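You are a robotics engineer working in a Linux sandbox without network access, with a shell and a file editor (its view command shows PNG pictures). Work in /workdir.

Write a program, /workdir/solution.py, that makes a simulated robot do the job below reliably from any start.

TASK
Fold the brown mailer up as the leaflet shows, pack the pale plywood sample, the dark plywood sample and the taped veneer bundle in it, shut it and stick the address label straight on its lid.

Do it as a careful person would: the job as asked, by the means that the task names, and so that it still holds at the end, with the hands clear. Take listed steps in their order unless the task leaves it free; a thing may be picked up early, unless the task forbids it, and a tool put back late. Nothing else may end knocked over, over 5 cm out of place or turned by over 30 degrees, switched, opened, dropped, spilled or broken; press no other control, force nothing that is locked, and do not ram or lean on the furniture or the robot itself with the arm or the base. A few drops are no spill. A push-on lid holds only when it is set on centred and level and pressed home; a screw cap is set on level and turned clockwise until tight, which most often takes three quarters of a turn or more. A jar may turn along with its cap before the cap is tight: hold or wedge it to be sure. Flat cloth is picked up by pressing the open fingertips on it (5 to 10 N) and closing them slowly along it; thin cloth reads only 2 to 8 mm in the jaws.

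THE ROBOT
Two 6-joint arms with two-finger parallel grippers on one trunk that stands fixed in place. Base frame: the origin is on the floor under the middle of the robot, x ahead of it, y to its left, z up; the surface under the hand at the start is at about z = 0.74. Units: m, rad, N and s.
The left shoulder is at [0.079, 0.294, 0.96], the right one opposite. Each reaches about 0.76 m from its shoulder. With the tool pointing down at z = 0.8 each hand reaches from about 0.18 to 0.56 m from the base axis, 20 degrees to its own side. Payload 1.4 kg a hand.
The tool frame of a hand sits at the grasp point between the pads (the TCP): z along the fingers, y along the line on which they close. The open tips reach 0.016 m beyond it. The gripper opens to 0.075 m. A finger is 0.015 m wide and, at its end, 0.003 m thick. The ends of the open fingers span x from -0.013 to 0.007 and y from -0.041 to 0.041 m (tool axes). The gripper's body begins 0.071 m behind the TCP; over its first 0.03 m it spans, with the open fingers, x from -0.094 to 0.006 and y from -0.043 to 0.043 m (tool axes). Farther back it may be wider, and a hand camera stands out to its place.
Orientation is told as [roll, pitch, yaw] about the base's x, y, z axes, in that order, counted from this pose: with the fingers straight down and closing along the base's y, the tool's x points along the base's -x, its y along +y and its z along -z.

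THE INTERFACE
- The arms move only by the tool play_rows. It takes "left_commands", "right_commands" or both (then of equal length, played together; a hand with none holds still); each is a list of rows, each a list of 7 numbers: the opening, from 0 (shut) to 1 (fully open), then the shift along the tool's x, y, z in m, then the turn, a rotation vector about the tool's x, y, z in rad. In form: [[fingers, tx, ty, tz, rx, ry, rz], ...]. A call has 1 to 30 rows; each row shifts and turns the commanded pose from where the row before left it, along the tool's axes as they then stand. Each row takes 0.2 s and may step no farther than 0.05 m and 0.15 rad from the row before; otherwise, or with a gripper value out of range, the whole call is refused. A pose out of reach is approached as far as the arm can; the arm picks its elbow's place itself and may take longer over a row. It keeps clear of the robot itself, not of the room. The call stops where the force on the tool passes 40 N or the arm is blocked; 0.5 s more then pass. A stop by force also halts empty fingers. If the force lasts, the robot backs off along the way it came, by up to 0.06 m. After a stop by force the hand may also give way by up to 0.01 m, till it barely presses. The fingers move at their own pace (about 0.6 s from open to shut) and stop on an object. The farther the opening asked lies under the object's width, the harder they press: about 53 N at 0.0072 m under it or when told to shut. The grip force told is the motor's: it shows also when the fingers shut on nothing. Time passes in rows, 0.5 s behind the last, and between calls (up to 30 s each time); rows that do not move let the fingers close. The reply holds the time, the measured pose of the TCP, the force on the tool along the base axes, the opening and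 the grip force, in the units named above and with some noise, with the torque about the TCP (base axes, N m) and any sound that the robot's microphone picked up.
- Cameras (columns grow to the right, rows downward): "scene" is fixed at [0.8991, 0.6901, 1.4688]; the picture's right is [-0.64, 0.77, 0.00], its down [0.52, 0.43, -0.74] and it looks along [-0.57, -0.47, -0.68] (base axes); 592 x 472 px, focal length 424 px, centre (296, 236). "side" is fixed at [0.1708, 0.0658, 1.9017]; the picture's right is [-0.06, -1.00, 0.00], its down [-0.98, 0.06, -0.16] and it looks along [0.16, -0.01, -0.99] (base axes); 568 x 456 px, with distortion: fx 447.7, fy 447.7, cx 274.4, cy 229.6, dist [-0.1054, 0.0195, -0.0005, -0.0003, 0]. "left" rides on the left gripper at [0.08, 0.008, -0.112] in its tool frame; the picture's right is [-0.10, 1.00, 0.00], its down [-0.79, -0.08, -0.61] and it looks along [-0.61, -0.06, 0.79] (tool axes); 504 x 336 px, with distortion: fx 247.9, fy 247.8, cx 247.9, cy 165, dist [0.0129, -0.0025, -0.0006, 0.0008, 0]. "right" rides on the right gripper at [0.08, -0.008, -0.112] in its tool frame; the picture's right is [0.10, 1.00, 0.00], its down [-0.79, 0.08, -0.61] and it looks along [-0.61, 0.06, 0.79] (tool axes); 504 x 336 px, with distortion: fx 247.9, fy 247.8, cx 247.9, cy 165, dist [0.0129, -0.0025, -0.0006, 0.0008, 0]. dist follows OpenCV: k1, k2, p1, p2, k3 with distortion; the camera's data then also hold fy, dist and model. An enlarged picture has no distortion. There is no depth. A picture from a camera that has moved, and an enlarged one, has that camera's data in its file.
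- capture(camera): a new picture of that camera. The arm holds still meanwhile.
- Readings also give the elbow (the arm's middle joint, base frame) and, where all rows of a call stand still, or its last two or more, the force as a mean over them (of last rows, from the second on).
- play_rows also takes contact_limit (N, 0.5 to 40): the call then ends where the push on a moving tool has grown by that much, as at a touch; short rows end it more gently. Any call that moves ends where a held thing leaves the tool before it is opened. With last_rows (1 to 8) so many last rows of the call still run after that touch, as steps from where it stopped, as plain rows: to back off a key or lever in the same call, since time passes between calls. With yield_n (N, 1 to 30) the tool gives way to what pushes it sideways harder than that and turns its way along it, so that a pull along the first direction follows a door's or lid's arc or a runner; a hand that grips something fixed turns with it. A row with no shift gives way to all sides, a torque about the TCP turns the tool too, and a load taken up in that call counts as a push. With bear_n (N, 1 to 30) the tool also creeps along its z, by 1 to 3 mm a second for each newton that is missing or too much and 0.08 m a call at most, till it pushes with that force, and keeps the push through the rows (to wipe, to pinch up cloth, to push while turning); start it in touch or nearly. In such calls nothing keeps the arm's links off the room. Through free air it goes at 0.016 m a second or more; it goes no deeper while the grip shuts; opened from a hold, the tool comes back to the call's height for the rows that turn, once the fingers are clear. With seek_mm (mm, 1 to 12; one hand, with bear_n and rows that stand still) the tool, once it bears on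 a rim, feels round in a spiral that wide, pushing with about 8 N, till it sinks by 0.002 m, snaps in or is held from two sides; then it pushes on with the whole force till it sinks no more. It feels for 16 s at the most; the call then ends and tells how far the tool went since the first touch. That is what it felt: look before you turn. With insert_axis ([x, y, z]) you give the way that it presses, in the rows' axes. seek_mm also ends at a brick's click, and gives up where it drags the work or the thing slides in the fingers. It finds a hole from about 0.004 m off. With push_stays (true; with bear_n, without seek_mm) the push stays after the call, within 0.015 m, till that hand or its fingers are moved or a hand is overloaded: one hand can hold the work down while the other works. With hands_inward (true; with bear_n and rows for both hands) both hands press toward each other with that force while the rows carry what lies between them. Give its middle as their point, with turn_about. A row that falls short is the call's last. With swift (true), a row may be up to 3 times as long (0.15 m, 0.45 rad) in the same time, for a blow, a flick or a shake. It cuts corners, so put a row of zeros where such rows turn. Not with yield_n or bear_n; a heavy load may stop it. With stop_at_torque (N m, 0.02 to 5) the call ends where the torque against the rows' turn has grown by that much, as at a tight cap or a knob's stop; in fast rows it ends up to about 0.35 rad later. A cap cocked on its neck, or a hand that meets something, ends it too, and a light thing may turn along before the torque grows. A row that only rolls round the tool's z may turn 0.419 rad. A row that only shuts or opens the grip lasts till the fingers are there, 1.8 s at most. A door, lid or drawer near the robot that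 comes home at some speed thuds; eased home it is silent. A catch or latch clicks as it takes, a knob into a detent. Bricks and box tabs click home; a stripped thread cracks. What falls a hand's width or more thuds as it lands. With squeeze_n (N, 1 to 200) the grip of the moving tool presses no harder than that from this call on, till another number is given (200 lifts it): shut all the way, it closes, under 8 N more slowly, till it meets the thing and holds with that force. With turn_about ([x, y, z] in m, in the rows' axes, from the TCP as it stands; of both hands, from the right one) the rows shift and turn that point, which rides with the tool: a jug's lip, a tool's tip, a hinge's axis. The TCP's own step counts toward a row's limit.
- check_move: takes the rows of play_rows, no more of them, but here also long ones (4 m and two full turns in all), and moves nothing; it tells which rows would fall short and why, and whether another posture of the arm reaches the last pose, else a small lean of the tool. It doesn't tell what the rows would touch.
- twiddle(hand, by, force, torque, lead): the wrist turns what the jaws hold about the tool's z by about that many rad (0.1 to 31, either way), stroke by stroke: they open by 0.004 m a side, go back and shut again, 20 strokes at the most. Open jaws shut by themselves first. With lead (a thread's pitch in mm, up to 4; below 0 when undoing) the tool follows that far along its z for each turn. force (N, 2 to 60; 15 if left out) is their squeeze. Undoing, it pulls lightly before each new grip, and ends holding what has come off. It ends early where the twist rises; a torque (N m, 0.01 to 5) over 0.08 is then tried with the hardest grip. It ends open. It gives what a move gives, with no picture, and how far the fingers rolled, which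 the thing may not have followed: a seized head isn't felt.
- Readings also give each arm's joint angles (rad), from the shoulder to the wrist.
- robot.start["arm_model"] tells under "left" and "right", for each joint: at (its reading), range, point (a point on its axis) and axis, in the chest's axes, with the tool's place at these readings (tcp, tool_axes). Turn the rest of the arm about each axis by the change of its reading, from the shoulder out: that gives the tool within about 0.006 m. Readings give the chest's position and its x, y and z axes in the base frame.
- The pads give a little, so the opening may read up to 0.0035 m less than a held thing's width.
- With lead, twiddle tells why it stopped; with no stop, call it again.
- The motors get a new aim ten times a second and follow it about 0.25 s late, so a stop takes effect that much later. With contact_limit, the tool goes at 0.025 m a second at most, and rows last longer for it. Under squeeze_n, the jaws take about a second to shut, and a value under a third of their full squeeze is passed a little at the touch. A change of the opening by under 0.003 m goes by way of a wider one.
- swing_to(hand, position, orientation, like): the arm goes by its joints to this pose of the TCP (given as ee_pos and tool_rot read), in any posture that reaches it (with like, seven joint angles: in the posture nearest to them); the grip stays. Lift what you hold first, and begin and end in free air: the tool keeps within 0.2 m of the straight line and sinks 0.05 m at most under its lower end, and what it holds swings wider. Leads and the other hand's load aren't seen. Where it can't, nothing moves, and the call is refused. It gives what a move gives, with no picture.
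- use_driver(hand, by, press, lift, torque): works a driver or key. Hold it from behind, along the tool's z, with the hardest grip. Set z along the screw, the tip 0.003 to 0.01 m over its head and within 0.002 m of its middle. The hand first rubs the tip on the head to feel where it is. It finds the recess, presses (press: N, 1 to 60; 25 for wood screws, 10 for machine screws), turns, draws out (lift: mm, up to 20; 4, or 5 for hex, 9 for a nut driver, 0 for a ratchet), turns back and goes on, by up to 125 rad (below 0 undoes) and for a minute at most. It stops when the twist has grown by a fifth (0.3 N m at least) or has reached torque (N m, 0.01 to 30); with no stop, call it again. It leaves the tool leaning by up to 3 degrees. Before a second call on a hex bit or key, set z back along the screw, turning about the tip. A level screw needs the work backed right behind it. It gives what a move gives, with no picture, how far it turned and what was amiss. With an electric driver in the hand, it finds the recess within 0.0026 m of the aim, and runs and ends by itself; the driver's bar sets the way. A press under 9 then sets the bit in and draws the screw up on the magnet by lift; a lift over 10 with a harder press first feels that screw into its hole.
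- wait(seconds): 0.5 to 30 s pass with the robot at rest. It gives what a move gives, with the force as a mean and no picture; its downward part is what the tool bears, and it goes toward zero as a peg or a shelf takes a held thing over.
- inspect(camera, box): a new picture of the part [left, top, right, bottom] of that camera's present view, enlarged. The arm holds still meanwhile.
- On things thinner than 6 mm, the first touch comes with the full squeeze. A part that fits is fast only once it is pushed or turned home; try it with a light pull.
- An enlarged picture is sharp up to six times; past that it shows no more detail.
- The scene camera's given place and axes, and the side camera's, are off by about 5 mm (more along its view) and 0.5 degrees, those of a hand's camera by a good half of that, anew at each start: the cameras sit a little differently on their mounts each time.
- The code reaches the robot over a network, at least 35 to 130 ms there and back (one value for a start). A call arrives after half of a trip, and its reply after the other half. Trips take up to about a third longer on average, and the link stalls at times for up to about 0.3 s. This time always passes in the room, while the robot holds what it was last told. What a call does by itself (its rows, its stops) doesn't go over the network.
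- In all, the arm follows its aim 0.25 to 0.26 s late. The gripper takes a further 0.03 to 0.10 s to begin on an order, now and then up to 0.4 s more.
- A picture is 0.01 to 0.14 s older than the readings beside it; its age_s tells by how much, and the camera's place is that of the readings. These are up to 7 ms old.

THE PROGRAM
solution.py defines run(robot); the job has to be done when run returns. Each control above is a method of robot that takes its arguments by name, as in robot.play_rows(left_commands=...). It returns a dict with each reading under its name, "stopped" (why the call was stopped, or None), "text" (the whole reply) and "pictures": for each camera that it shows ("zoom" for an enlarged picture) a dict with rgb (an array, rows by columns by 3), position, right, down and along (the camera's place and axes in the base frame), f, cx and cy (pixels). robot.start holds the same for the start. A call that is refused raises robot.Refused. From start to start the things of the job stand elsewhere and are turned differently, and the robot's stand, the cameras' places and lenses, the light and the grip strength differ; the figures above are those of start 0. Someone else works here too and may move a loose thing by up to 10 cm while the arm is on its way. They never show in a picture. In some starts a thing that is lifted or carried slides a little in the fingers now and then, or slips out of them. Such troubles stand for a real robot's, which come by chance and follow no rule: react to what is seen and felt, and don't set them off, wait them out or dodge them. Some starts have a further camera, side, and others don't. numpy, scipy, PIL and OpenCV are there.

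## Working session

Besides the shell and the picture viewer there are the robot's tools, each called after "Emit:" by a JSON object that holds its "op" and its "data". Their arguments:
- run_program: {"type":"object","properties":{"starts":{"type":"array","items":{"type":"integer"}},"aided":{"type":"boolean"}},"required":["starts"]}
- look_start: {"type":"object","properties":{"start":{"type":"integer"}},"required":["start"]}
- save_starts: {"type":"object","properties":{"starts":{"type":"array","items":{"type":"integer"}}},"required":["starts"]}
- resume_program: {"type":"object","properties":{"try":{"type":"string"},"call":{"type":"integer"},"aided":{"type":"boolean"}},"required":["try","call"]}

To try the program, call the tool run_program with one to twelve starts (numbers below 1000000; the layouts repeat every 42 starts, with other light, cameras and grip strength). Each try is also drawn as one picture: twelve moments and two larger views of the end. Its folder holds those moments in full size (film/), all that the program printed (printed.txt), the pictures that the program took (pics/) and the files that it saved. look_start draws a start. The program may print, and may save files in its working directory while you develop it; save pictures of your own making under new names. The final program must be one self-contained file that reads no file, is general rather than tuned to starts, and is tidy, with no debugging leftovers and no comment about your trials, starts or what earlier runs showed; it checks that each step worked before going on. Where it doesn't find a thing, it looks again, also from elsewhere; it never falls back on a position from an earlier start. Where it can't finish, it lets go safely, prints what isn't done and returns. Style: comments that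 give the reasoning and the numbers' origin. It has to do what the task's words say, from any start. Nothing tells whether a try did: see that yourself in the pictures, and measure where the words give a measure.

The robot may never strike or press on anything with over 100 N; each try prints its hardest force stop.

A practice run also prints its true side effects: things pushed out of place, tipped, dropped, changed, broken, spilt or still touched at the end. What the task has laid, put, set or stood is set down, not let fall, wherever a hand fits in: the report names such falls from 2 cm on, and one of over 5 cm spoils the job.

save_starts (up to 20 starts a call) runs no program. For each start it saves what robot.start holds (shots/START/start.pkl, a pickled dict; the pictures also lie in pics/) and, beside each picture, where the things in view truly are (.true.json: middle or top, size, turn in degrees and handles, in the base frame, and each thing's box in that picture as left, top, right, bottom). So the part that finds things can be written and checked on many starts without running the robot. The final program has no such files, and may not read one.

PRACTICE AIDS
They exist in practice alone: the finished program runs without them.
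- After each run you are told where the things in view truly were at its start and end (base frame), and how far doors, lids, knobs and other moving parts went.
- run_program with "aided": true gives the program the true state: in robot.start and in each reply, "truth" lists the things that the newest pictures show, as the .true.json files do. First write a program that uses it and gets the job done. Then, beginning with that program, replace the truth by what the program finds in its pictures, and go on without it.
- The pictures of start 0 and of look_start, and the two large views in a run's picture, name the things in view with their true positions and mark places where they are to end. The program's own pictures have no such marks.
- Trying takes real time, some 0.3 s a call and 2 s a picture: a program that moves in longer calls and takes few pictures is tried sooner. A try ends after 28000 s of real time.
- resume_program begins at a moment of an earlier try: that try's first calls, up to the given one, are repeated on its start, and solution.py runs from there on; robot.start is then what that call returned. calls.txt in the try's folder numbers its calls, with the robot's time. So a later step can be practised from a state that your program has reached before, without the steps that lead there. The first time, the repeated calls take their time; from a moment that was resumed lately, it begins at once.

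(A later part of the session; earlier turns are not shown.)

```bash
cd /workdir; cat src/geo.py src/ops.py src/x4.py
```

```text
# ---- blank model (mm, box frame; origin on the table under the middle of the base) ----
def _mirror(half): return half+[(-x,y) for x,y in half[::-1]]
def _arc(cx,cy,r,a,b,n=4): return [(cx+r*np.cos(t),cy+r*np.sin(t)) for t in rad(np.linspace(a,b,n))]
PANELS={
 'base':(None,None,None,_mirror([(103.3,-61.5),(103.3,61.5)])),
 'fw':('base',(0,-61.5),(0,-1),_mirror([(0,-114.6),(7.8,-117.8),(11,-125.6),(101.2,-125.6),(101.2,-61.5)])[:-1]),
 'bw':('base',(0,61.5),(0,1),_mirror([(101.2,61.5),(101.2,124.3)])),
 'l':('bw',(0,124.3),(0,1),_mirror([(93.4,124.3),(93.4,244.2)])),
 'tf':('l',(0,244.2),(0,1),_mirror([(88.2,244.2)]+_arc(65.2,280.2,23,0,90))),
}
for _n,_s in (('r',1),('l',-1)):
    _m=lambda P,t=1:[(_s*x,t*y) for x,y in P]
    _ear=[(100,66),(154.6,66),(158.6,70),(158.6,107.6),(133.4,121.2),(100,123.6)]
    PANELS[_n+'fe']=('fw',(_s*100,0),(_s,0),_m(_ear,-1))
    PANELS[_n+'be']=('bw',(_s*100,0),(_s,0),_m(_ear))
    PANELS[_n+'ow']=('base',(_s*103.3,0),(_s,0),_m([(103.3,-63.2),(166.3,-63.2),(166.3,63.2),(103.3,63.2)]))
    PANELS[_n+'wt']=(_n+'ow',(_s*166.3,0),(_s,0),_m([(166.3,-59),(173.1,-59),(173.1,59),(166.3,59)]))
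    PANELS[_n+'iw']=(_n+'wt',(_s*173.1,0),(_s,0),_m([(173.1,-58.8),(235.8,-56.2),(235.8,56.2),(173.1,58.8)]))
    PANELS[_n+'lw']=('l',(_s*92,0),(_s,0),_m([(92,238.8),(147,220),(147,178.8),(132.6,155.6),(120.6,140.8),(110.6,133.6),(100.6,129.6),(92,128.4)]))
def fold(ang):
    """rotation and shift that take each flat panel's points to where they are at these crease angles"""
    T={}
    for n,(par,at,out,_) in PANELS.items():
        if par is None: T[n]=(np.eye(3),np.zeros(3)); continue
        h=A([at[0],at[1],1.5]); R=rot([out[1],-out[0],0],ang.get(n,0)); Rp,tp=T[par]
        T[n]=(Rp@R,Rp@(h-R@h)+tp)
    return T
def on(ang,n,x,y,z=1.5): R,t=fold(ang)[n]; return R@A([x,y,z])+t
def arc(n,th,x,r,off=0,ang=None):
    """point r from the hinge of wall n (front/back), x along it, off outside its outer face; and the inward normal"""
    R,t=fold(dict(ang or {},**{n:th}))[n]; s=-1 if n=='fw' else 1
    return R@A([x,s*(61.5+r),-off])+t,R[:,2]
def moment(th,k): return k*rad(min(th,0.36*th+10))*1000
class Side:
    """steps are written for the right hand working on the box's right half; for the left hand they are mirrored"""
    def __init__(s,b,h): s.b=b; s.h=h; s.n='r' if h==RIGHT else 'l'
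    def m(s,g): return [a.side(s.h) for a in g] if isinstance(g,list) else g.side(s.h)
    def go(s,W=None,H=None,**k): s.b.go({h:s.m(g) for h,g in((s.h,W),(-s.h,H)) if g is not None},**k)
    def follow(s,W,**k): s.b.follow(s.h,s.m(W),**k)
    def at(s,pt=TIP,hand=1): return s.b.at(s.h*hand,pt*[1,s.h,1])*[s.h,1,1]
    def goal(s,pt=TIP,hand=1): return s.m(s.b.goal(s.h*hand,pt*[1,s.h,1]))
    def opening(s,hand=1): return s.b.arm[s.h*hand].opening
    def grip(s,g,hand=1,**k): s.b.grip(s.h*hand,g,**k)
    def check(s,pt=TIP,hand=1):
        b=s.b; h=s.h*hand; a=b.arm[h]; pt=pt*[1,s.h,1]; v=View(b.r.capture(camera=NAME[h])['pictures'][NAME[h]]); q=read_joints(v,h)-a.bend; v.R,v.p=true_camera(h,q,a.play,a.cal)
        x,H,n=sight(v,[*b.c[:2],b.yaw],np.diag(1/np.r_[[.01]*3,[4]*3]**2),10); p,R=true_pose(h,q,a.play,a.cal); t=p+R@pt; t2=v.p+x[3:]+expm(x[:3])@(t-v.p)
        log('   cam',n,'read',b.M.T@(t-b.c),'seen',b.M.T@(t2-b.c),'turn',b.M.T@deg(x[:3]),'tilt',deg(np.arcsin((expm(x[:3])@R)[2,1])).round(1),'tau',KJ*(q-a.qc))
    def shot(s,hand=1): s.b.r.capture(camera=NAME[s.h*hand])
    def zoom(s,p=(0,0,30),w=400,cam='scene'): s.b.zoom(cam,A(p)*[s.h,1,1],w)
    def touch(s,g,hand=1,f=2,tag='touch'):
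        k='W' if hand>0 else 'H'; s.go(**{k:g.by(0,0,20)}); s.go(**{k:g.by(0,0,-3,F=[0,0,-f])},v=8,tag=tag)
        return g.but(p=[*g.p[:2],s.at(g.pt,hand)[2]])
    def hold(s,g,N=22):
        s.go(H=[g.by(0,0,90),g.by(0,0,15)]); s.go(H=g.by(0,0,1),v=7,tag='touch'); g=g.but(F=[0,0,-N]); s.go(H=g,tag='hold'); return g
    def unhold(s): g=s.goal(hand=-1); s.go(H=[g.but(F=[0,0,0]),g.by(0,0,90,F=[0,0,0])])
PARK=G([230,-60,170],aim(10,150,0),0)
def drag(b,x,y,yaw,N=11,v=12,gain=1.3):
    x,y,yaw=A([*b.c[:2],b.yaw])*(1-gain)+gain*A([x,y,yaw])
    """one hand presses the base with open fingers and slides the mailer to a new pose"""
    P0=A([*b.c[:2],b.yaw]); P1=A([x,y,yaw]); n=int(max(norm((P1-P0)[:2])/25,abs(yaw-b.yaw)/6))+1; P=P0+(P1-P0)*np.linspace(0,1,n+1)[:,None]; best=(-9,)
    M=Rot.from_euler('z',P[:,2:],degrees=True).as_matrix(); c=np.c_[P[:,:2],np.full(n+1,TABLE)]
    for h in NAME:
        for tilt in(0,12,24):
            for az in range(0,360,15):
                for at in((0,0),(50,0),(-50,0)):
                    g=G([*at,4+tilt*.08],aim(tilt,az),75); m=min(deg(ik(h,c+M@(g.p-g.R@g.pt),M@g.R)[1].min()),25)-.3*tilt-.05*norm(at)
                    if m>best[0]: best=m,h,g
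    m,h,g=best; log('drag',m,h,g.p,g.R[:,2]); b.go({h:[g.by(0,0,110),g.by(0,0,15)]}); b.go({h:g.by(0,0,1)},v=7); b.go({h:g.but(F=-N*Z)},tag='press')
    W=(c+M@g.p-b.c)@b.M; d=np.gradient(W,axis=0); d/=np.maximum(norm(d,axis=1),8)[:,None]
    path=[G(w,b.M.T@m@g.R,75,-N*Z+.33*N*u) for w,m,u in zip(W,M,d)]; b.go({h:path},v=v,w=v/200,tag='drag')
    e=path[-1]; b.go({h:[e.but(F=-N*Z),e.but(F=0*Z),e.by(0,0,20,F=0*Z),e.by(0,0,110,F=0*Z)]},tag='up'); b.box()
def pinch(S,c,out,cam,reach,beta,top,rest=0,squeeze=8,press=16,lead=20):
    """lifts a panel whose hinge passes c and whose edge lies reach away toward out; the hand leans by beta toward its camera's side cam"""
    c=A(c,float); ax=np.cross(out,Z); R0=frame(-Z*np.cos(rad(beta))-cam*np.sin(rad(beta)),cam); RR=lambda t:rot(ax,t)@R0
    pA=lambda o:TIP-Y*np.sign(R0[:,1]@out)*(o/2+1.2); low=2.7+5*np.sin(rad(abs(beta))); t0=max(-2.4,rest-lead); span=reach*np.cos(rad(rest-max(t0,0)))+4.5
    o=min(75,span+8); g=G(c-6.5*out+low*Z,RR(t0),o,pt=pA(o)); up=rot(ax,rest)@Z
    S.go([g.by(*80*up),g.by(*(15+rest*.6)*up)]); S.go(g.by(0,0,2),v=5,tag='touch'); S.go(g.but(F=[0,0,-7]),tag='light')
    g=G(c-4.5*out+low*Z,RR(t0),span-2,[0,0,-7],pA(span-2)); S.go(g,rows=2,squeeze_n=squeeze,tag='shut')
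    S.go(g.but(F=[0,0,-press])); S.grip(span-10,hold=0); o=S.opening()
    for t in np.linspace(t0,top,int((top-t0)/11)+2)[1:]:
        g=G(g.p,RR(t),span-14,[0,0,-press],pA(o)); S.go(g,w=.035,tag='tilt')
        if S.opening()<span-12.5: break
    o=min(75,o+5); back=max(t0,.64*(t-16)-8)
    S.go(g.but(R=RR(back)),w=.09); S.go([g.but(R=RR(back),F=[0,0,-3],g=o,pt=pA(o)),G(g.p+50*rot(ax,back)@Z,RR(back),o,pt=pA(o))],v=20,tag='off',squeeze_n=200)
class Hinge:
    """a crease through c; its panel reaches toward e when flat and folds toward n"""
    def __init__(s,c,e,n,k): s.c=A(c,float); s.e=A(e,float); s.n=A(n,float); s.k=k
    def out(s,th): return s.e*np.cos(rad(th))+s.n*np.sin(rad(th))
    def at(s,th,r,off=3.5): return s.c+r*s.out(th)-off*s.out(th+90)
    def polar(s,p,off=3.5):
        a,b=(p-s.c)@s.e,(p-s.c)@s.n; r=np.hypot(a,b); return (deg(np.arctan2(b,a)+np.arcsin(min(1,off/r)))+90)%360-90,r
def sweep(S,H,goal,r,pose,rest=0,off=3.5,lean=12,step=14,most=7,tag='sw',opening=0,pt=TIP):
    extra=0; aim_=None; lag=0
    for i in range(24):
        th,rm=H.polar(S.at(pt),off)
        if th>goal: break
        if aim_ is not None:
            lag=aim_-th
            if extra>=most and lag>.8*step0: break
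            extra=np.clip(extra+.12*(lag-2)*r/50,-2,most)
        aim_=min(th+step,goal+4); step0=aim_-th; mid=(th+2*aim_)/3
        F=(max(0,min(H.k*rad(aim_-rest)*1000,moment(aim_,H.k)))/r+extra)*(H.out(mid+90)-H.out(mid)*np.tan(rad(lean*np.clip((rm-r)/5+1,0,1.6))))
        S.go(G(H.at(aim_,rm+np.clip(r-rm,-3,3),off),pose(aim_),opening,F,pt),v=8,tag=f'{tag}{th:.0f}r{rm:.0f}x{extra:.0f}')
    return th
def front(S,be=20,x=40):
    b=S.b; b.box()
    if b.ang['fw']<8: raise Short('pinch')
    def RR(t): return rot(X,t)@aim(be,180,0)
    pB=TIP-Y*np.sign(RR(0)[1,1])*16; u=G([x,-125,6],RR(30),30,pt=pB); H=Hinge([x,-61.5,1.5],-Y,Z,.45)
    S.go(u.by(0,-8,45)); S.hold(G([x-15,30,6],aim(35,0,-90)),16); S.go(u.by(0,-6,4),v=10); S.go([u,u.by(0,8,.5,F=[0,1,0])],v=4,tag='under')
    S.go([G(H.at(th,r,off),RR(30),30,F,pB) for th,r,off,F in((25,55,9,(0,2,2)),(45,54,6,(0,3,2.5)))],v=8,tag='fw')
    sweep(S,H,140,53,lambda th:RR(np.interp(th,[100,140],[30,20])),opening=30,pt=pB,tag='fw')
    S.go([G(H.at(th,53),RR(25),30,pt=pB) for th in(130,100,70,55)]+[G([x,-110,100],RR(0),30,pt=pB)],v=20,tag='back'); S.unhold()
def back(S,hx=50):
    b=S.b; b.box(); RR=lambda t,az:aim(t,az,90); r=b.ang['bw']; H=Hinge([74,61.5,1.5],Y,Z,.5)
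    S.hold(G([hx,-42,5],aim(20,90,90)),16); x,y,z=[np.interp(r,[28,45],a) for a in([100,86],[177,165],[18,30])]
    S.go([G([190,y+15,120],RR(55,194)),G([175,y+15,z+20],RR(60,194))]); S.go(G([x,y,z],RR(62,194)),v=15,tag='under')
    for p,t,F in(([88,148,24],60,(0,-1,0)),([78,120,32],56,(0,-2,1)),([74,96,42],52,(0,-3,1.5))): S.go(G(p,RR(t,194),0,F),v=10,tag='slide')
    S.zoom((50,50,80),450)
    sweep(S,H,140,53,lambda th:RR(np.interp(th,[60,100,140],[52,46,32]),np.interp(th,[100,140],[194,186])),r,6.5,tag='bw'); S.zoom((50,50,80),450)
    S.go([G(H.at(th,53,9),RR(t,192)) for th,t in((120,40),(90,48),(65,50))]+[G([190,115,50],RR(50,192))],v=20,tag='back'); S.unhold()
def earpt(n,w,ph,r,s,off):
    """right ear of wall n (at w): point r from its hinge, s up, off outside its outer face, and its inward normal"""
    k=-1 if n=='fw' else 1; e='r'+n[0]+'e'; R,t=fold({n:w,e:ph})[e]; return R@A([100+r,k*(61.5+s),-off])+t,R[:,2]
def ear_hinge(n,w,s):
    R,t=fold({n:w})[n]; k=-1 if n=='fw' else 1; return Hinge(R@A([100,k*(61.5+s),1.5])+t,X,R[:,2],.145)
def front_ear(S):
    b=S.b; H=ear_hinge('fw',b.ang['fw'],34); e0=b.ang[S.n+'fe']; R=aim(22,180,0)
    p=H.at(e0,42,22); S.go([G(p+70*Z,R),G(p,R)],v=25,tag='ear')
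    sweep(S,H,165,42,lambda th:R,e0,5,step=25,most=3,tag='fe'); S.zoom((50,-50,40),300)
    S.go([G(H.at(th,42,8),R) for th in(140,110)]+[G(H.at(100,42,14)+70*Z,R)],v=15,tag='back')
def back_ear(S):
    b=S.b; H=ear_hinge('bw',b.ang['bw'],30); e0=b.ang[S.n+'be']; R=lambda ph:aim(np.interp(ph,[30,150],[48,35]),np.interp(ph,[30,150],[188,125]),np.interp(ph,[30,150],[90,10]))
    p=H.at(e0,48,22); S.go([G(p+[35,0,15],R(0)),G(p,R(0))],v=25,tag='ear')
    sweep(S,H,165,46,R,e0,6,step=25,most=3,tag='be'); S.zoom((50,50,40),300)
    S.go([G(H.at(th,46,9),R(th)) for th in(140,110)]+[G(H.at(100,46,14)+[10,-25,70],R(110))],v=15,tag='back')
def run(robot):
    b=Rig(robot); R,L=Side(b,RIGHT),Side(b,LEFT); V=VAR%3; sq=10; x=116
    try:
        survey(b); drag(b,420,20,-120,N=(11,5,20)[V],v=(30,12,12)[V]); b.joints({h:AWAY for h in NAME})
        for i in range(6):
            r=b.ang['bw']
            if r>(26,35,26)[V]: break
            b.box(); pinch(R,(x+min(r,30)/4,61.5,0),Y,X,60.6,25,60,r,sq,lead=(20,32,20)[V])
        if b.ang['bw']<24: raise Short('pinch')
        R.go(G([190,100,150],aim(40,180,45))); back(R,(50,50,30)[V]); b.joints({h:AWAY for h in NAME})
        for i in range(4):
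            if b.ang['fw']>10: break
            b.box(); pinch(R,(50,-61.5,0),-Y,X,64,28,36,b.ang['fw'],sq)
        R.go(G([120,-20,130],aim(30,180,0))); front(L); b.joints({h:AWAY for h in NAME})
        b.box(); R.hold(G([-30,0,5],aim(25,20,0),60),16); back_ear(R); front_ear(R); R.unhold()
    except Short as e: log('FAIL',e)
    R.zoom((0,0,60),500)
```

```bash
cd /workdir; cat src/vis.py; cat tools/dry.py; cat tools/mk.py; cat tools/mock.py; cat tools/last.sh; cat tools/vz.py
```

```text
# ---- pictures ----
CARD=3.
SLOTS=[[(sx*95.4,sy*20),(sx*99.8,sy*20),(sx*99.8,sy*45.5),(sx*95.4,sy*45.5)] for sx in(1,-1) for sy in(1,-1)]
def inside(poly,P):
    a=A(poly,float); b=np.roll(a,-1,0); d=b-a; y=P[:,1:2]
    return (((a[:,1]>y)!=(b[:,1]>y))&(P[:,0:1]<a[:,0]+(y-a[:,1])*d[:,0]/np.where(d[:,1]==0,1e-9,d[:,1]))).sum(1)%2==1
def on_card(P): return np.any([inside(p[3],P) for p in PANELS.values()],0)&~np.any([inside(s,P) for s in SLOTS],0)
def outline(step=5):
    """points along each panel's border: panel number, place, outward normal, and whether a crease runs there"""
    rows=[]
    for i,(n,(_,_,_,poly)) in enumerate(PANELS.items()):
        for ring in [poly]+(SLOTS if n=='base' else []):
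            for a,b in zip(A(ring,float),np.roll(A(ring,float),-1,0)):
                L=norm(b-a)
                if L<3: continue
                k=max(1,int(L/step)); P=a+(b-a)*((np.arange(k)+.5)/k)[:,None]; o=A([b[1]-a[1],a[0]-b[0]])/L
                if inside(ring,P[:1]+.3*o)[0]==(ring is poly): o=-o
                rows.append(np.c_[np.full(k,i),P,np.tile(o,(k,1)),on_card(P+1.2*o)])
    r=np.vstack(rows); return r[:,0].astype(int),np.c_[r[:,1:3],0*r[:,0]],np.c_[r[:,3:5],0*r[:,0]],r[:,5]>0
EDGE_PANEL,EDGE_AT,EDGE_OUT,EDGE_CREASE=outline()
GREEN=A([98,123,100.])
class View:
    def __init__(s,pic):
        rgb=pic['rgb'].astype(np.float32); s.p=A(pic['position'])*1000; s.R=frame(pic['along'],pic['right'])
        s.f=A([pic['f'],pic.get('fy',pic['f'])]); s.c=A([pic['cx'],pic['cy']]); s.k=pic.get('dist',np.zeros(5))
        c=rgb[::4,::4].reshape(-1,3); c=c[(c[:,1]>1.1*c[:,0])&(c[:,1]>1.05*c[:,2])&(c[:,1]>45)]
        s.rgb=rgb*(GREEN/np.median(c,0) if len(c)>150 else np.ones(3)).astype(np.float32); s.soft=cv2.GaussianBlur(s.rgb,(0,0),.7)
        s.spread=np.r_[[rad(.5)]*3,5,5,5]
    def pixel(s,P,pose=None):
        R,p=pose or (s.R,s.p); d=(P-p)@R; z=np.maximum(d[...,2],5); x,y=np.clip(d[...,0]/z,-1.6,1.6),np.clip(d[...,1]/z,-1.6,1.6); r=x*x+y*y; k=s.k; g=1+k[0]*r+k[1]*r*r
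        return np.stack([x*g+2*k[2]*x*y+k[3]*(r+2*x*x),y*g+k[2]*(r+2*y*y)+2*k[3]*x*y],-1)*s.f+s.c
    def sample(s,U,im=None): return cv2.remap(s.soft if im is None else im,U[...,0].astype(np.float32),U[...,1].astype(np.float32),cv2.INTER_LINEAR,borderMode=cv2.BORDER_REPLICATE)
    def within(s,U,m=3): h,w=s.rgb.shape[:2]; return (U[...,0]>m)&(U[...,0]<w-1-m)&(U[...,1]>m)&(U[...,1]<h-1-m)
    def moved(s,x): return expm(x[:3])@s.R,s.p+x[3:]
    def across(s,U,n,L):
        """colours on lines across edge points U, in half pixels: offsets, the fall of red there, and the colours 3 px before and behind"""
        o=np.arange(-L-3,L+3.1,.5); W=U[:,None]+o[:,None]*n[:,None]; C=s.sample(W)
        return o[6:-6],C[:,4:-8]-C[:,8:-4],C[:,:-12],C[:,12:],s.within(W[:,6:-6])
def warmth(c): return (c[...,0]-c[...,1])/(c.sum(-1)+30)
def yellowness(c): return (c[...,0]-c[...,2])/(c.sum(-1)+30)
def is_card(c): return (warmth(c)>.01)&(yellowness(c)>.065)&(c[...,0]>70)
def is_table(c): return (warmth(c)<-.04)&(c[...,1]>1.08*c[...,2])
def normals(v,P,T,out,pose):
    U=v.pixel(P,pose); t=v.pixel(P+T,pose)-U; n=t[:,::-1]*[1,-1]/np.maximum(norm(t,axis=1),1e-6)[:,None]
    return U,n*np.sign(((v.pixel(P+out,pose)-U)*n).sum(1))[:,None]
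def peaks(o,g,ok,L,least):
    """where on each line the step g is strongest, nearer ones preferred, and which lines have a step at all"""
    sc=np.where(ok,g,0)*np.exp(-.5*(o/L)**2); j=np.clip(sc.argmax(1),1,len(o)-2); i=np.arange(len(j)); a,b,c=g[i,j-1],g[i,j],g[i,j+1]
    return o[j]+.5*np.clip(.5*(a-c)/np.minimum(a-2*b+c,-1e-6),-1,1),sc[i,j]>least
def settle(res,x,prior,scale,rounds=4):
    """robust least squares; prior is the information on x about 0. Gives x, the residuals and the information that they add"""
    step=1e-3/np.sqrt(np.diag(prior)); r=res(x); J=np.stack([(res(x+e*h)-r)/h for e,h in zip(np.eye(len(x)),step)],1); dx=0*x
    for _ in range(rounds):
        w=.25/(1+((r+J@dx)/scale)**2)**1.5/scale**2; H=J.T@(J*w[:,None]); dx=-np.linalg.solve(H+prior,J.T@(w*r)+prior@x)
    return x+dx,r+J@dx,H
def placed(pose): return rot(Z,pose[2]),A([pose[0],pose[1],TABLE])
def flat_edges(v,P,O,pose,L):
    U,n=normals(v,P,np.cross(Z,O),O,pose); o,fall,a,b,ok=v.across(U,n,L)
    d,good=peaks(o,fall[...,0]/(a[...,0]+20),ok&is_card(a)&(is_table(b)|(is_card(b)&(L<5))),L,.06)
    return good,(U+d[:,None]*n)[good],n[good]
def sight(v,pose,prior,L=32):
    """where the camera must be to see the flat blank as it does: the change of its pose, the information on that, and the edge points that fit"""
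    M,c=placed(pose); P=(EDGE_AT[~EDGE_CREASE]+CARD*Z)@M.T+c; O=EDGE_OUT[~EDGE_CREASE]@M.T; x=np.zeros(6)
    for l in[l for l in(32,32,24,16,10,6,4,3,3) if l<=L]:
        good,E,n=flat_edges(v,P,O,v.moved(x),l)
        x,r,H=settle(lambda x:((v.pixel(P[good],v.moved(x))-E)*n).sum(1),x,prior,max(.5,l/4))
    return x,H,int((abs(r)<.7).sum())
def find_flat(views):
    """pose of the flat blank: its shape is slid and turned over the pictures laid on the table, then fitted to the edges"""
    px=5; g=np.stack(np.meshgrid(np.arange(-100,1000,px),np.arange(-650,650,px),[TABLE],indexing='ij'),-1)[:,:,0]; votes=0
    for v in views: U=v.pixel(g); c=v.sample(U); votes=votes+(is_card(c)*1.-is_table(c))*(v.within(U)&((g-v.p)@v.R[:,2]>50))
    t=np.stack(np.meshgrid(*[np.arange(-350,351,px)]*2,indexing='ij'),-1); shape=on_card(t.reshape(-1,2)*1.).reshape(t.shape[:2]).astype(np.float32)
    shape=2*shape-cv2.dilate(shape,np.ones((13,13))); mid=len(t)//2; best=[]
    for yaw in range(0,360,3):
        m=cv2.matchTemplate(np.clip(votes,-1,1).astype(np.float32),cv2.warpAffine(shape,cv2.getRotationMatrix2D((mid,mid),yaw,1),shape.shape),cv2.TM_CCORR)
        i,j=np.unravel_index(m.argmax(),m.shape); best.append((m.max()/np.abs(shape).sum(),*g[i+mid,j+mid,:2],(yaw+270)%360-270))
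    score,*pose=max(best); pose=A(pose,float); x=np.zeros(3+6*len(views)); prior=np.diag(1/np.concatenate([[20,20,5]]+[v.spread for v in views])**2)
    def points(x): M,c=placed(pose+x[:3]); return (EDGE_AT[~EDGE_CREASE]+CARD*Z)@M.T+c,EDGE_OUT[~EDGE_CREASE]@M.T
    for L in(24,16,10,6,4,3):
        found=[flat_edges(v,*points(x),v.moved(d),L) for v,d in zip(views,x[3:].reshape(-1,6))]
        def res(x): P=points(x)[0]; return np.concatenate([((v.pixel(P[k],v.moved(d))-E)*n).sum(1) for v,d,(k,E,n) in zip(views,x[3:].reshape(-1,6),found)])
        x,r,_=settle(res,x,prior,max(.5,L/4))
    return pose+x[:3],score,int((abs(r)<.7).sum())
def finger_outline():
    """points, directions and outward sides of the open fingers' outline as the hand's camera sees it (tool frame)"""
    rows=[]
    for s in(1,-1):
        face=[(x,37.5*s,z) for x,z in((5.5,14.1),(-2.7,14.5),(-6.7,11.5),(-15.2,2),(-26,-14.2),(-36,-29.6))]
        back=[(7.5,(37.5+t)*s,z) for t,z in((1.6,14.6),(3.7,5.6),(5.3,-4.4),(7.2,-14.4),(13.6,-29.4),(19.9,-44.4))]
        for line,out in((face,(0,-s,0)),(back,(0,s,0)),([(6.9,39.4*s,13.8),(6.9,38.2*s,13.8)],(1,0,1))):
            rows+=[np.r_[a+(b-a)*u,unit(b-a),out] for a,b in zip(A(line),A(line)[1:]) for u in(.125,.375,.625,.875)]
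    return np.split(A(rows),3,1)
FINGER_AT,FINGER_DIR,FINGER_OUT=finger_outline()
def seat(v,h):
    """how the camera sits on its mount, from the open fingers' outline, and the information on that"""
    Rm,pm=mount(h); pose=lambda x:(expm(x[:3])@Rm,pm+x[3:]); x=np.zeros(6)
    for L in(16,10,6,3,3):
        U,n=normals(v,FINGER_AT,FINGER_DIR,FINGER_OUT,pose(x)); o,fall,a,b,_=v.across(U,n,L)
        d,good=peaks(o,-fall.mean(-1),(is_card(b)|is_table(b))&(b.max(-1)>1.4*a.max(-1)),L,7); E=(U+d[:,None]*n)[good]
        x,r,H=settle(lambda x:((v.pixel(FINGER_AT[good],pose(x))-E)*n[good]).sum(1),x,np.diag(1/SPREAD[28:]**2),max(.7,L/4))
    return x,H,int((abs(r)<.7).sum())
def read_joints(v,h): Rm,pm=mount(h); R=v.R@Rm.T; return ik(h,v.p-R@pm,R)[0]
def camera_slopes(h,q,play,cal):
    """the camera's true pose, and how it turns and shifts with each hidden error"""
    R,p=true_camera(h,q,play,cal); step=[true_camera(h,q,play,cal+e*1e-3) for e in np.diag(SPREAD)]
    return R,p,np.stack([np.r_[logm(a@R.T),b-p]/1e-3 for a,b in step],1)
def learn(arm,v,pose):
    """one picture of the flat blank improves the arm's hidden errors (a Kalman step, in units of their spread); False if it doesn't fit"""
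    q=read_joints(v,arm.h); v.R,v.p,J=camera_slopes(arm.h,q,arm.play,arm.cal); noise=np.diag(np.r_[[.001]*3,[.3]*3]**2); C=J@arm.doubt@J.T+noise
    x,H,n=sight(v,pose,np.linalg.inv(C)); odd=x@np.linalg.solve(C,x); log('  learn',n,round(odd),deg(x[:3]),x[3:])
    if n<60 or odd>40: return False
    R,p=v.moved(x); W=np.linalg.inv(np.eye(6)+H@noise)@H; x=np.linalg.solve(H+1e-9*np.linalg.inv(C),(H+np.linalg.inv(C))@x); info=np.linalg.inv(arm.doubt)+J.T@W@J; g=J.T@W@x
    m,Hm,k=seat(v,arm.h)
    if k>50: D=np.diag(SPREAD)[28:]; info=info+D.T@Hm@D/4; g=g+D.T@Hm@(m-arm.cal[28:])/4
    arm.doubt=np.linalg.inv(info); arm.cal=arm.cal+SPREAD*(arm.doubt@g); v.R,v.p=R,p
    return True
AWAY=A([-.2,.2,1.3,1.5,1.57,0])
LOOKS=A([[-.1,.35,1.84,1.1,1.04,-.32],[.07,-.38,2.24,.76,1.08,-.61],[.34,-.22,2.79,-.41,1.3,-1.46],[1.01,.29,2.25,-.19,2,-1.45],[.68,.45,1.86,.32,1.86,-1.55],
         [.74,.98,.82,1.1,1.25,-1.14],[1.03,.49,1.62,1.25,2.02,-.27],[.96,.95,.82,1.37,1.92,1.13],[.28,.27,2.29,-.13,1.18,1.81]])
def survey(b):
    key=str(START%42)
    b.box(); b.joints({h:AWAY for h in NAME},75)
    if key in CALS:
        for h in NAME: b.arm[h].cal=A(CALS[key][h])
        return
    pose=[*b.c[:2],b.yaw]
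    for h in NAME:
        for q in LOOKS: b.joints({h:q}); learn(b.arm[h],View(b.r.capture(camera=NAME[h])['pictures'][NAME[h]]),pose)
        b.joints({h:AWAY})
    pickle.dump({h:b.arm[h].cal for h in NAME},open('cal.pkl','wb'))
exec(open('/workdir/tools/pl.py').read())
class Dry(Rig):
    def __init__(s,ang):
        s.ang=dict({k:0 for k in PANELS},**ang); s.set(400,0,-90); s.rec=[]; s.cur={}; s.arm={h:type('a',(),{'opening':64}) for h in NAME}
    def box(s): pass
    def zoom(s,*a): pass
    def grip(s,*a,**k): pass
    r=type('r',(),{'capture':lambda *a,**k:0})()
    def need(s,h): return A([0,0,1e-6])
    def at(s,h,pt=TIP): g=s.cur[h]; return g.p+g.R@(pt-g.pt)
    def goal(s,h,pt=TIP): return s.cur[h].but(p=s.at(h,pt),pt=pt)
    def go(s,T,tag='',**k):
        for h,gs in T.items():
            for g in (gs if isinstance(gs,list) else [gs]): s.cur[h]=g; s.rec.append((h,g,tag,s.cur.get(-h)))
    def goals(s,h=None): return [(r[0],r[1]) for r in s.rec if h in(None,r[0])]
    def worst(s,P):
        for h,g,tag,o in s.rec:
            m,pl=margin([(h,g)],A([P],float))
            gap=norm(np.vstack(list(hand(g).values()))[::3,None]-np.vstack(list(hand(o).values()))[None,::3],axis=-1).min() if o else 99
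            if m[0]<5 or pl[0]<35 or gap<25: print(tag,h,g.p,m,pl,'gap',round(gap))
    def why(s,P,h0=None,lim=99):
        M=rot(Z,P[2]); c=A([P[0],P[1],TABLE])
        for h,g,tag,o in s.rec:
            if h0 not in(None,h): continue
            q,m=ik(h,c+M@(g.p-g.R@g.pt),M@g.R); pl=margin([(h,g)],A([P],float))[1][0]
            if deg(m)<lim or pl<35: print(f'{tag:6}',h,g.p.round(),deg(q).round(),round(deg(m)),'' if pl>50 else f'plate{pl:.0f}')
# mk.py EXP [RUN CALL]: builds solution.py from lib.py + geo.py + ops.py + EXP; with RUN CALL embeds the commanded state at that call
import sys,pickle,glob,base64
exec(open("/workdir/tools/keep.py").read())
pre='CMD=None\nCALS=%r\n'%({k:{h:c.tolist() for h,c in v.items()} for k,v in pickle.load(open('/workdir/tools/cals.pkl','rb')).items()},)
if len(sys.argv)>2:
    d=sorted(glob.glob(f'/workdir/runs/{sys.argv[2]}*'))[0]; n=int(sys.argv[3])
    t=float([l for l in open(d+'/calls.txt') if l.split()[0]==str(n)][0].split()[1])
    f=open(d+'/rec.pkl','rb'); best=None
    try:
        while 1:
            r=pickle.load(f)
            if r[2]['t']<=t+0.06: best=r
    except EOFError: pass
    print('resume after',best[0],best[2]['t']); pre+='import pickle,base64\nCMD=pickle.loads(base64.b64decode(%r))\n'%base64.b64encode(pickle.dumps(best[1]))
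open('/workdir/solution.py','w').write(pre+''.join(open(f'/workdir/src/{n}.py').read() for n in('lib','geo','vis','ops',sys.argv[1])))
# smoke test of solution.py on an ideal robot: mock.py START [crease=angle ...]
import os,sys,pickle,json,glob
s0=int(sys.argv[1]); os.makedirs(f'/tmp/m_start{s0}',exist_ok=True); os.chdir(f'/tmp/m_start{s0}'); exec(open('/workdir/solution.py').read())
class Mock:
    Refused=Exception
    def __init__(s):
        s.start=pickle.load(open(f'/workdir/shots/{s0%42}/start.pkl','rb')); s.t=0; s.n=0
        s.start['truth']=[t for f in glob.glob(f'/workdir/shots/{s0%42}/pics/*.true.json') for t in json.load(open(f))['things']]
        s.pose={h:fk(h,np.delete(A(s.start[NAME[h]+'_joint angles']),2))[:2] for h in NAME}; s.l=dict(s.start,text='',stopped=None,truth=[])
    def play_rows(s,**k):
        for h in NAME:
            p,R=s.pose[h]
            for r in k.get(NAME[h]+'_commands',[]): p=p+R@A(r[1:4])*1000; R=R@expm(r[4:]); s.l[NAME[h]+'_opening']=r[0]*.075
            s.pose[h]=p,R; s.l[NAME[h]+'_joint angles']=np.insert(ik(h,p,R)[0],2,0)
        s.t+=.5+.2*max(len(k.get(n+'_commands',[])) for n in NAME.values()); s.l['t']=round(s.t,1); return dict(s.l)
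    def capture(s,camera): return dict(s.l,pictures=s.start['pictures'])
    def inspect(s,**k): return dict(s.l)
    def wait(s,seconds): return dict(s.l)
Rig.need=lambda s,h:A([0,0,1e-6]); Rig.at=lambda s,h,pt=TIP:s.goal(h,pt).p
_tr=Rig.truth
def _t(s): _tr(s); s.ang={**{k:0 for k in PANELS},**{a.split('=')[0]:float(a.split('=')[1]) for a in sys.argv[2:]}}
Rig.truth=_t; _b=Rig.box
def _box(s):
    if not hasattr(s,'c'): _b(s)
Rig.box=_box; _d=drag
def drag(b,x,y,yaw,**k): _d(b,x,y,yaw,**k); b.set(x,y,yaw)
learn=lambda *a:True
m=Mock(); run(m); print('time',m.t,[l for l in open('log.txt') if 'FAIL' in l])
if os.path.exists('cal.pkl'): os.remove('cal.pkl')
#!/bin/bash
# last.sh [grep-pattern] : logs of the newest run (all its starts)
cd /workdir; n=$(ls runs | tail -1 | cut -d_ -f1); ls runs | tail -${2:-1} | while read d; do echo "== $d"; grep -E "${1:-.}" runs/$d/log.txt; done
import cv2,numpy as np,json,glob,sys
def load(f):
    c=json.load(open(f.replace('.png','.json'))); c={k:(np.array(v) if isinstance(v,list) else v) for k,v in c.items()}
    c['bgr']=cv2.imread(f); c['rgb']=c['bgr'][...,::-1]; return c
def proj(c,P):
    d=np.array(P,float)-c['position']; z=d@c['along']; x=d@c['right']/z; y=d@c['down']/z
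    if 'dist' in c:
        k=c['dist']; r2=x*x+y*y; f=1+k[0]*r2+k[1]*r2*r2
        x,y=x*f+2*k[2]*x*y+k[3]*(r2+2*x*x),y*f+k[2]*(r2+2*y*y)+2*k[3]*x*y
    return np.stack([c['cx']+c['f']*x,c['cy']+c.get('fy',c['f'])*y],-1)
def sheet(fs,out,cols=3,w=568,h=454,label=True):
    ims=[]
    for f in fs:
        i=cv2.imread(f) if isinstance(f,str) else f
        s=min(w/i.shape[1],h/i.shape[0]); i=cv2.resize(i,None,fx=s,fy=s,interpolation=cv2.INTER_CUBIC if s>1 else cv2.INTER_AREA)
        o=np.zeros((h,w,3),np.uint8); o[:i.shape[0],:i.shape[1]]=i[:h,:w]
        if label and isinstance(f,str): cv2.putText(o,f.split('/')[-1][:-4],(4,16),0,0.55,(0,255,255),2)
        ims.append(o)
    while len(ims)%cols: ims.append(np.zeros((h,w,3),np.uint8))
    cv2.imwrite(out,np.vstack([np.hstack(ims[i:i+cols]) for i in range(0,len(ims),cols)]))
if __name__=='__main__':
    # vz.py run pattern [from to] [cols] [w]
    d=sorted(glob.glob(f'/workdir/runs/{sys.argv[1]}*'))[0]
    fs=sorted(glob.glob(f'{d}/pics/*{sys.argv[2]}*.png'))
    fs=[f for f in fs if not f.split('/')[-1].startswith('000')]
    a=sys.argv[3] if len(sys.argv)>3 else ':'
    fs=eval(f'fs[{a}]') if ':' in a else [fs[int(i)] for i in a.split(',')]
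    cols=int(sys.argv[4]) if len(sys.argv)>4 else 3; w=int(sys.argv[5]) if len(sys.argv)>5 else 500
    print(len(fs)); fs and sheet(fs,'/workdir/view/s.png',cols,w,int(w*0.8))
```

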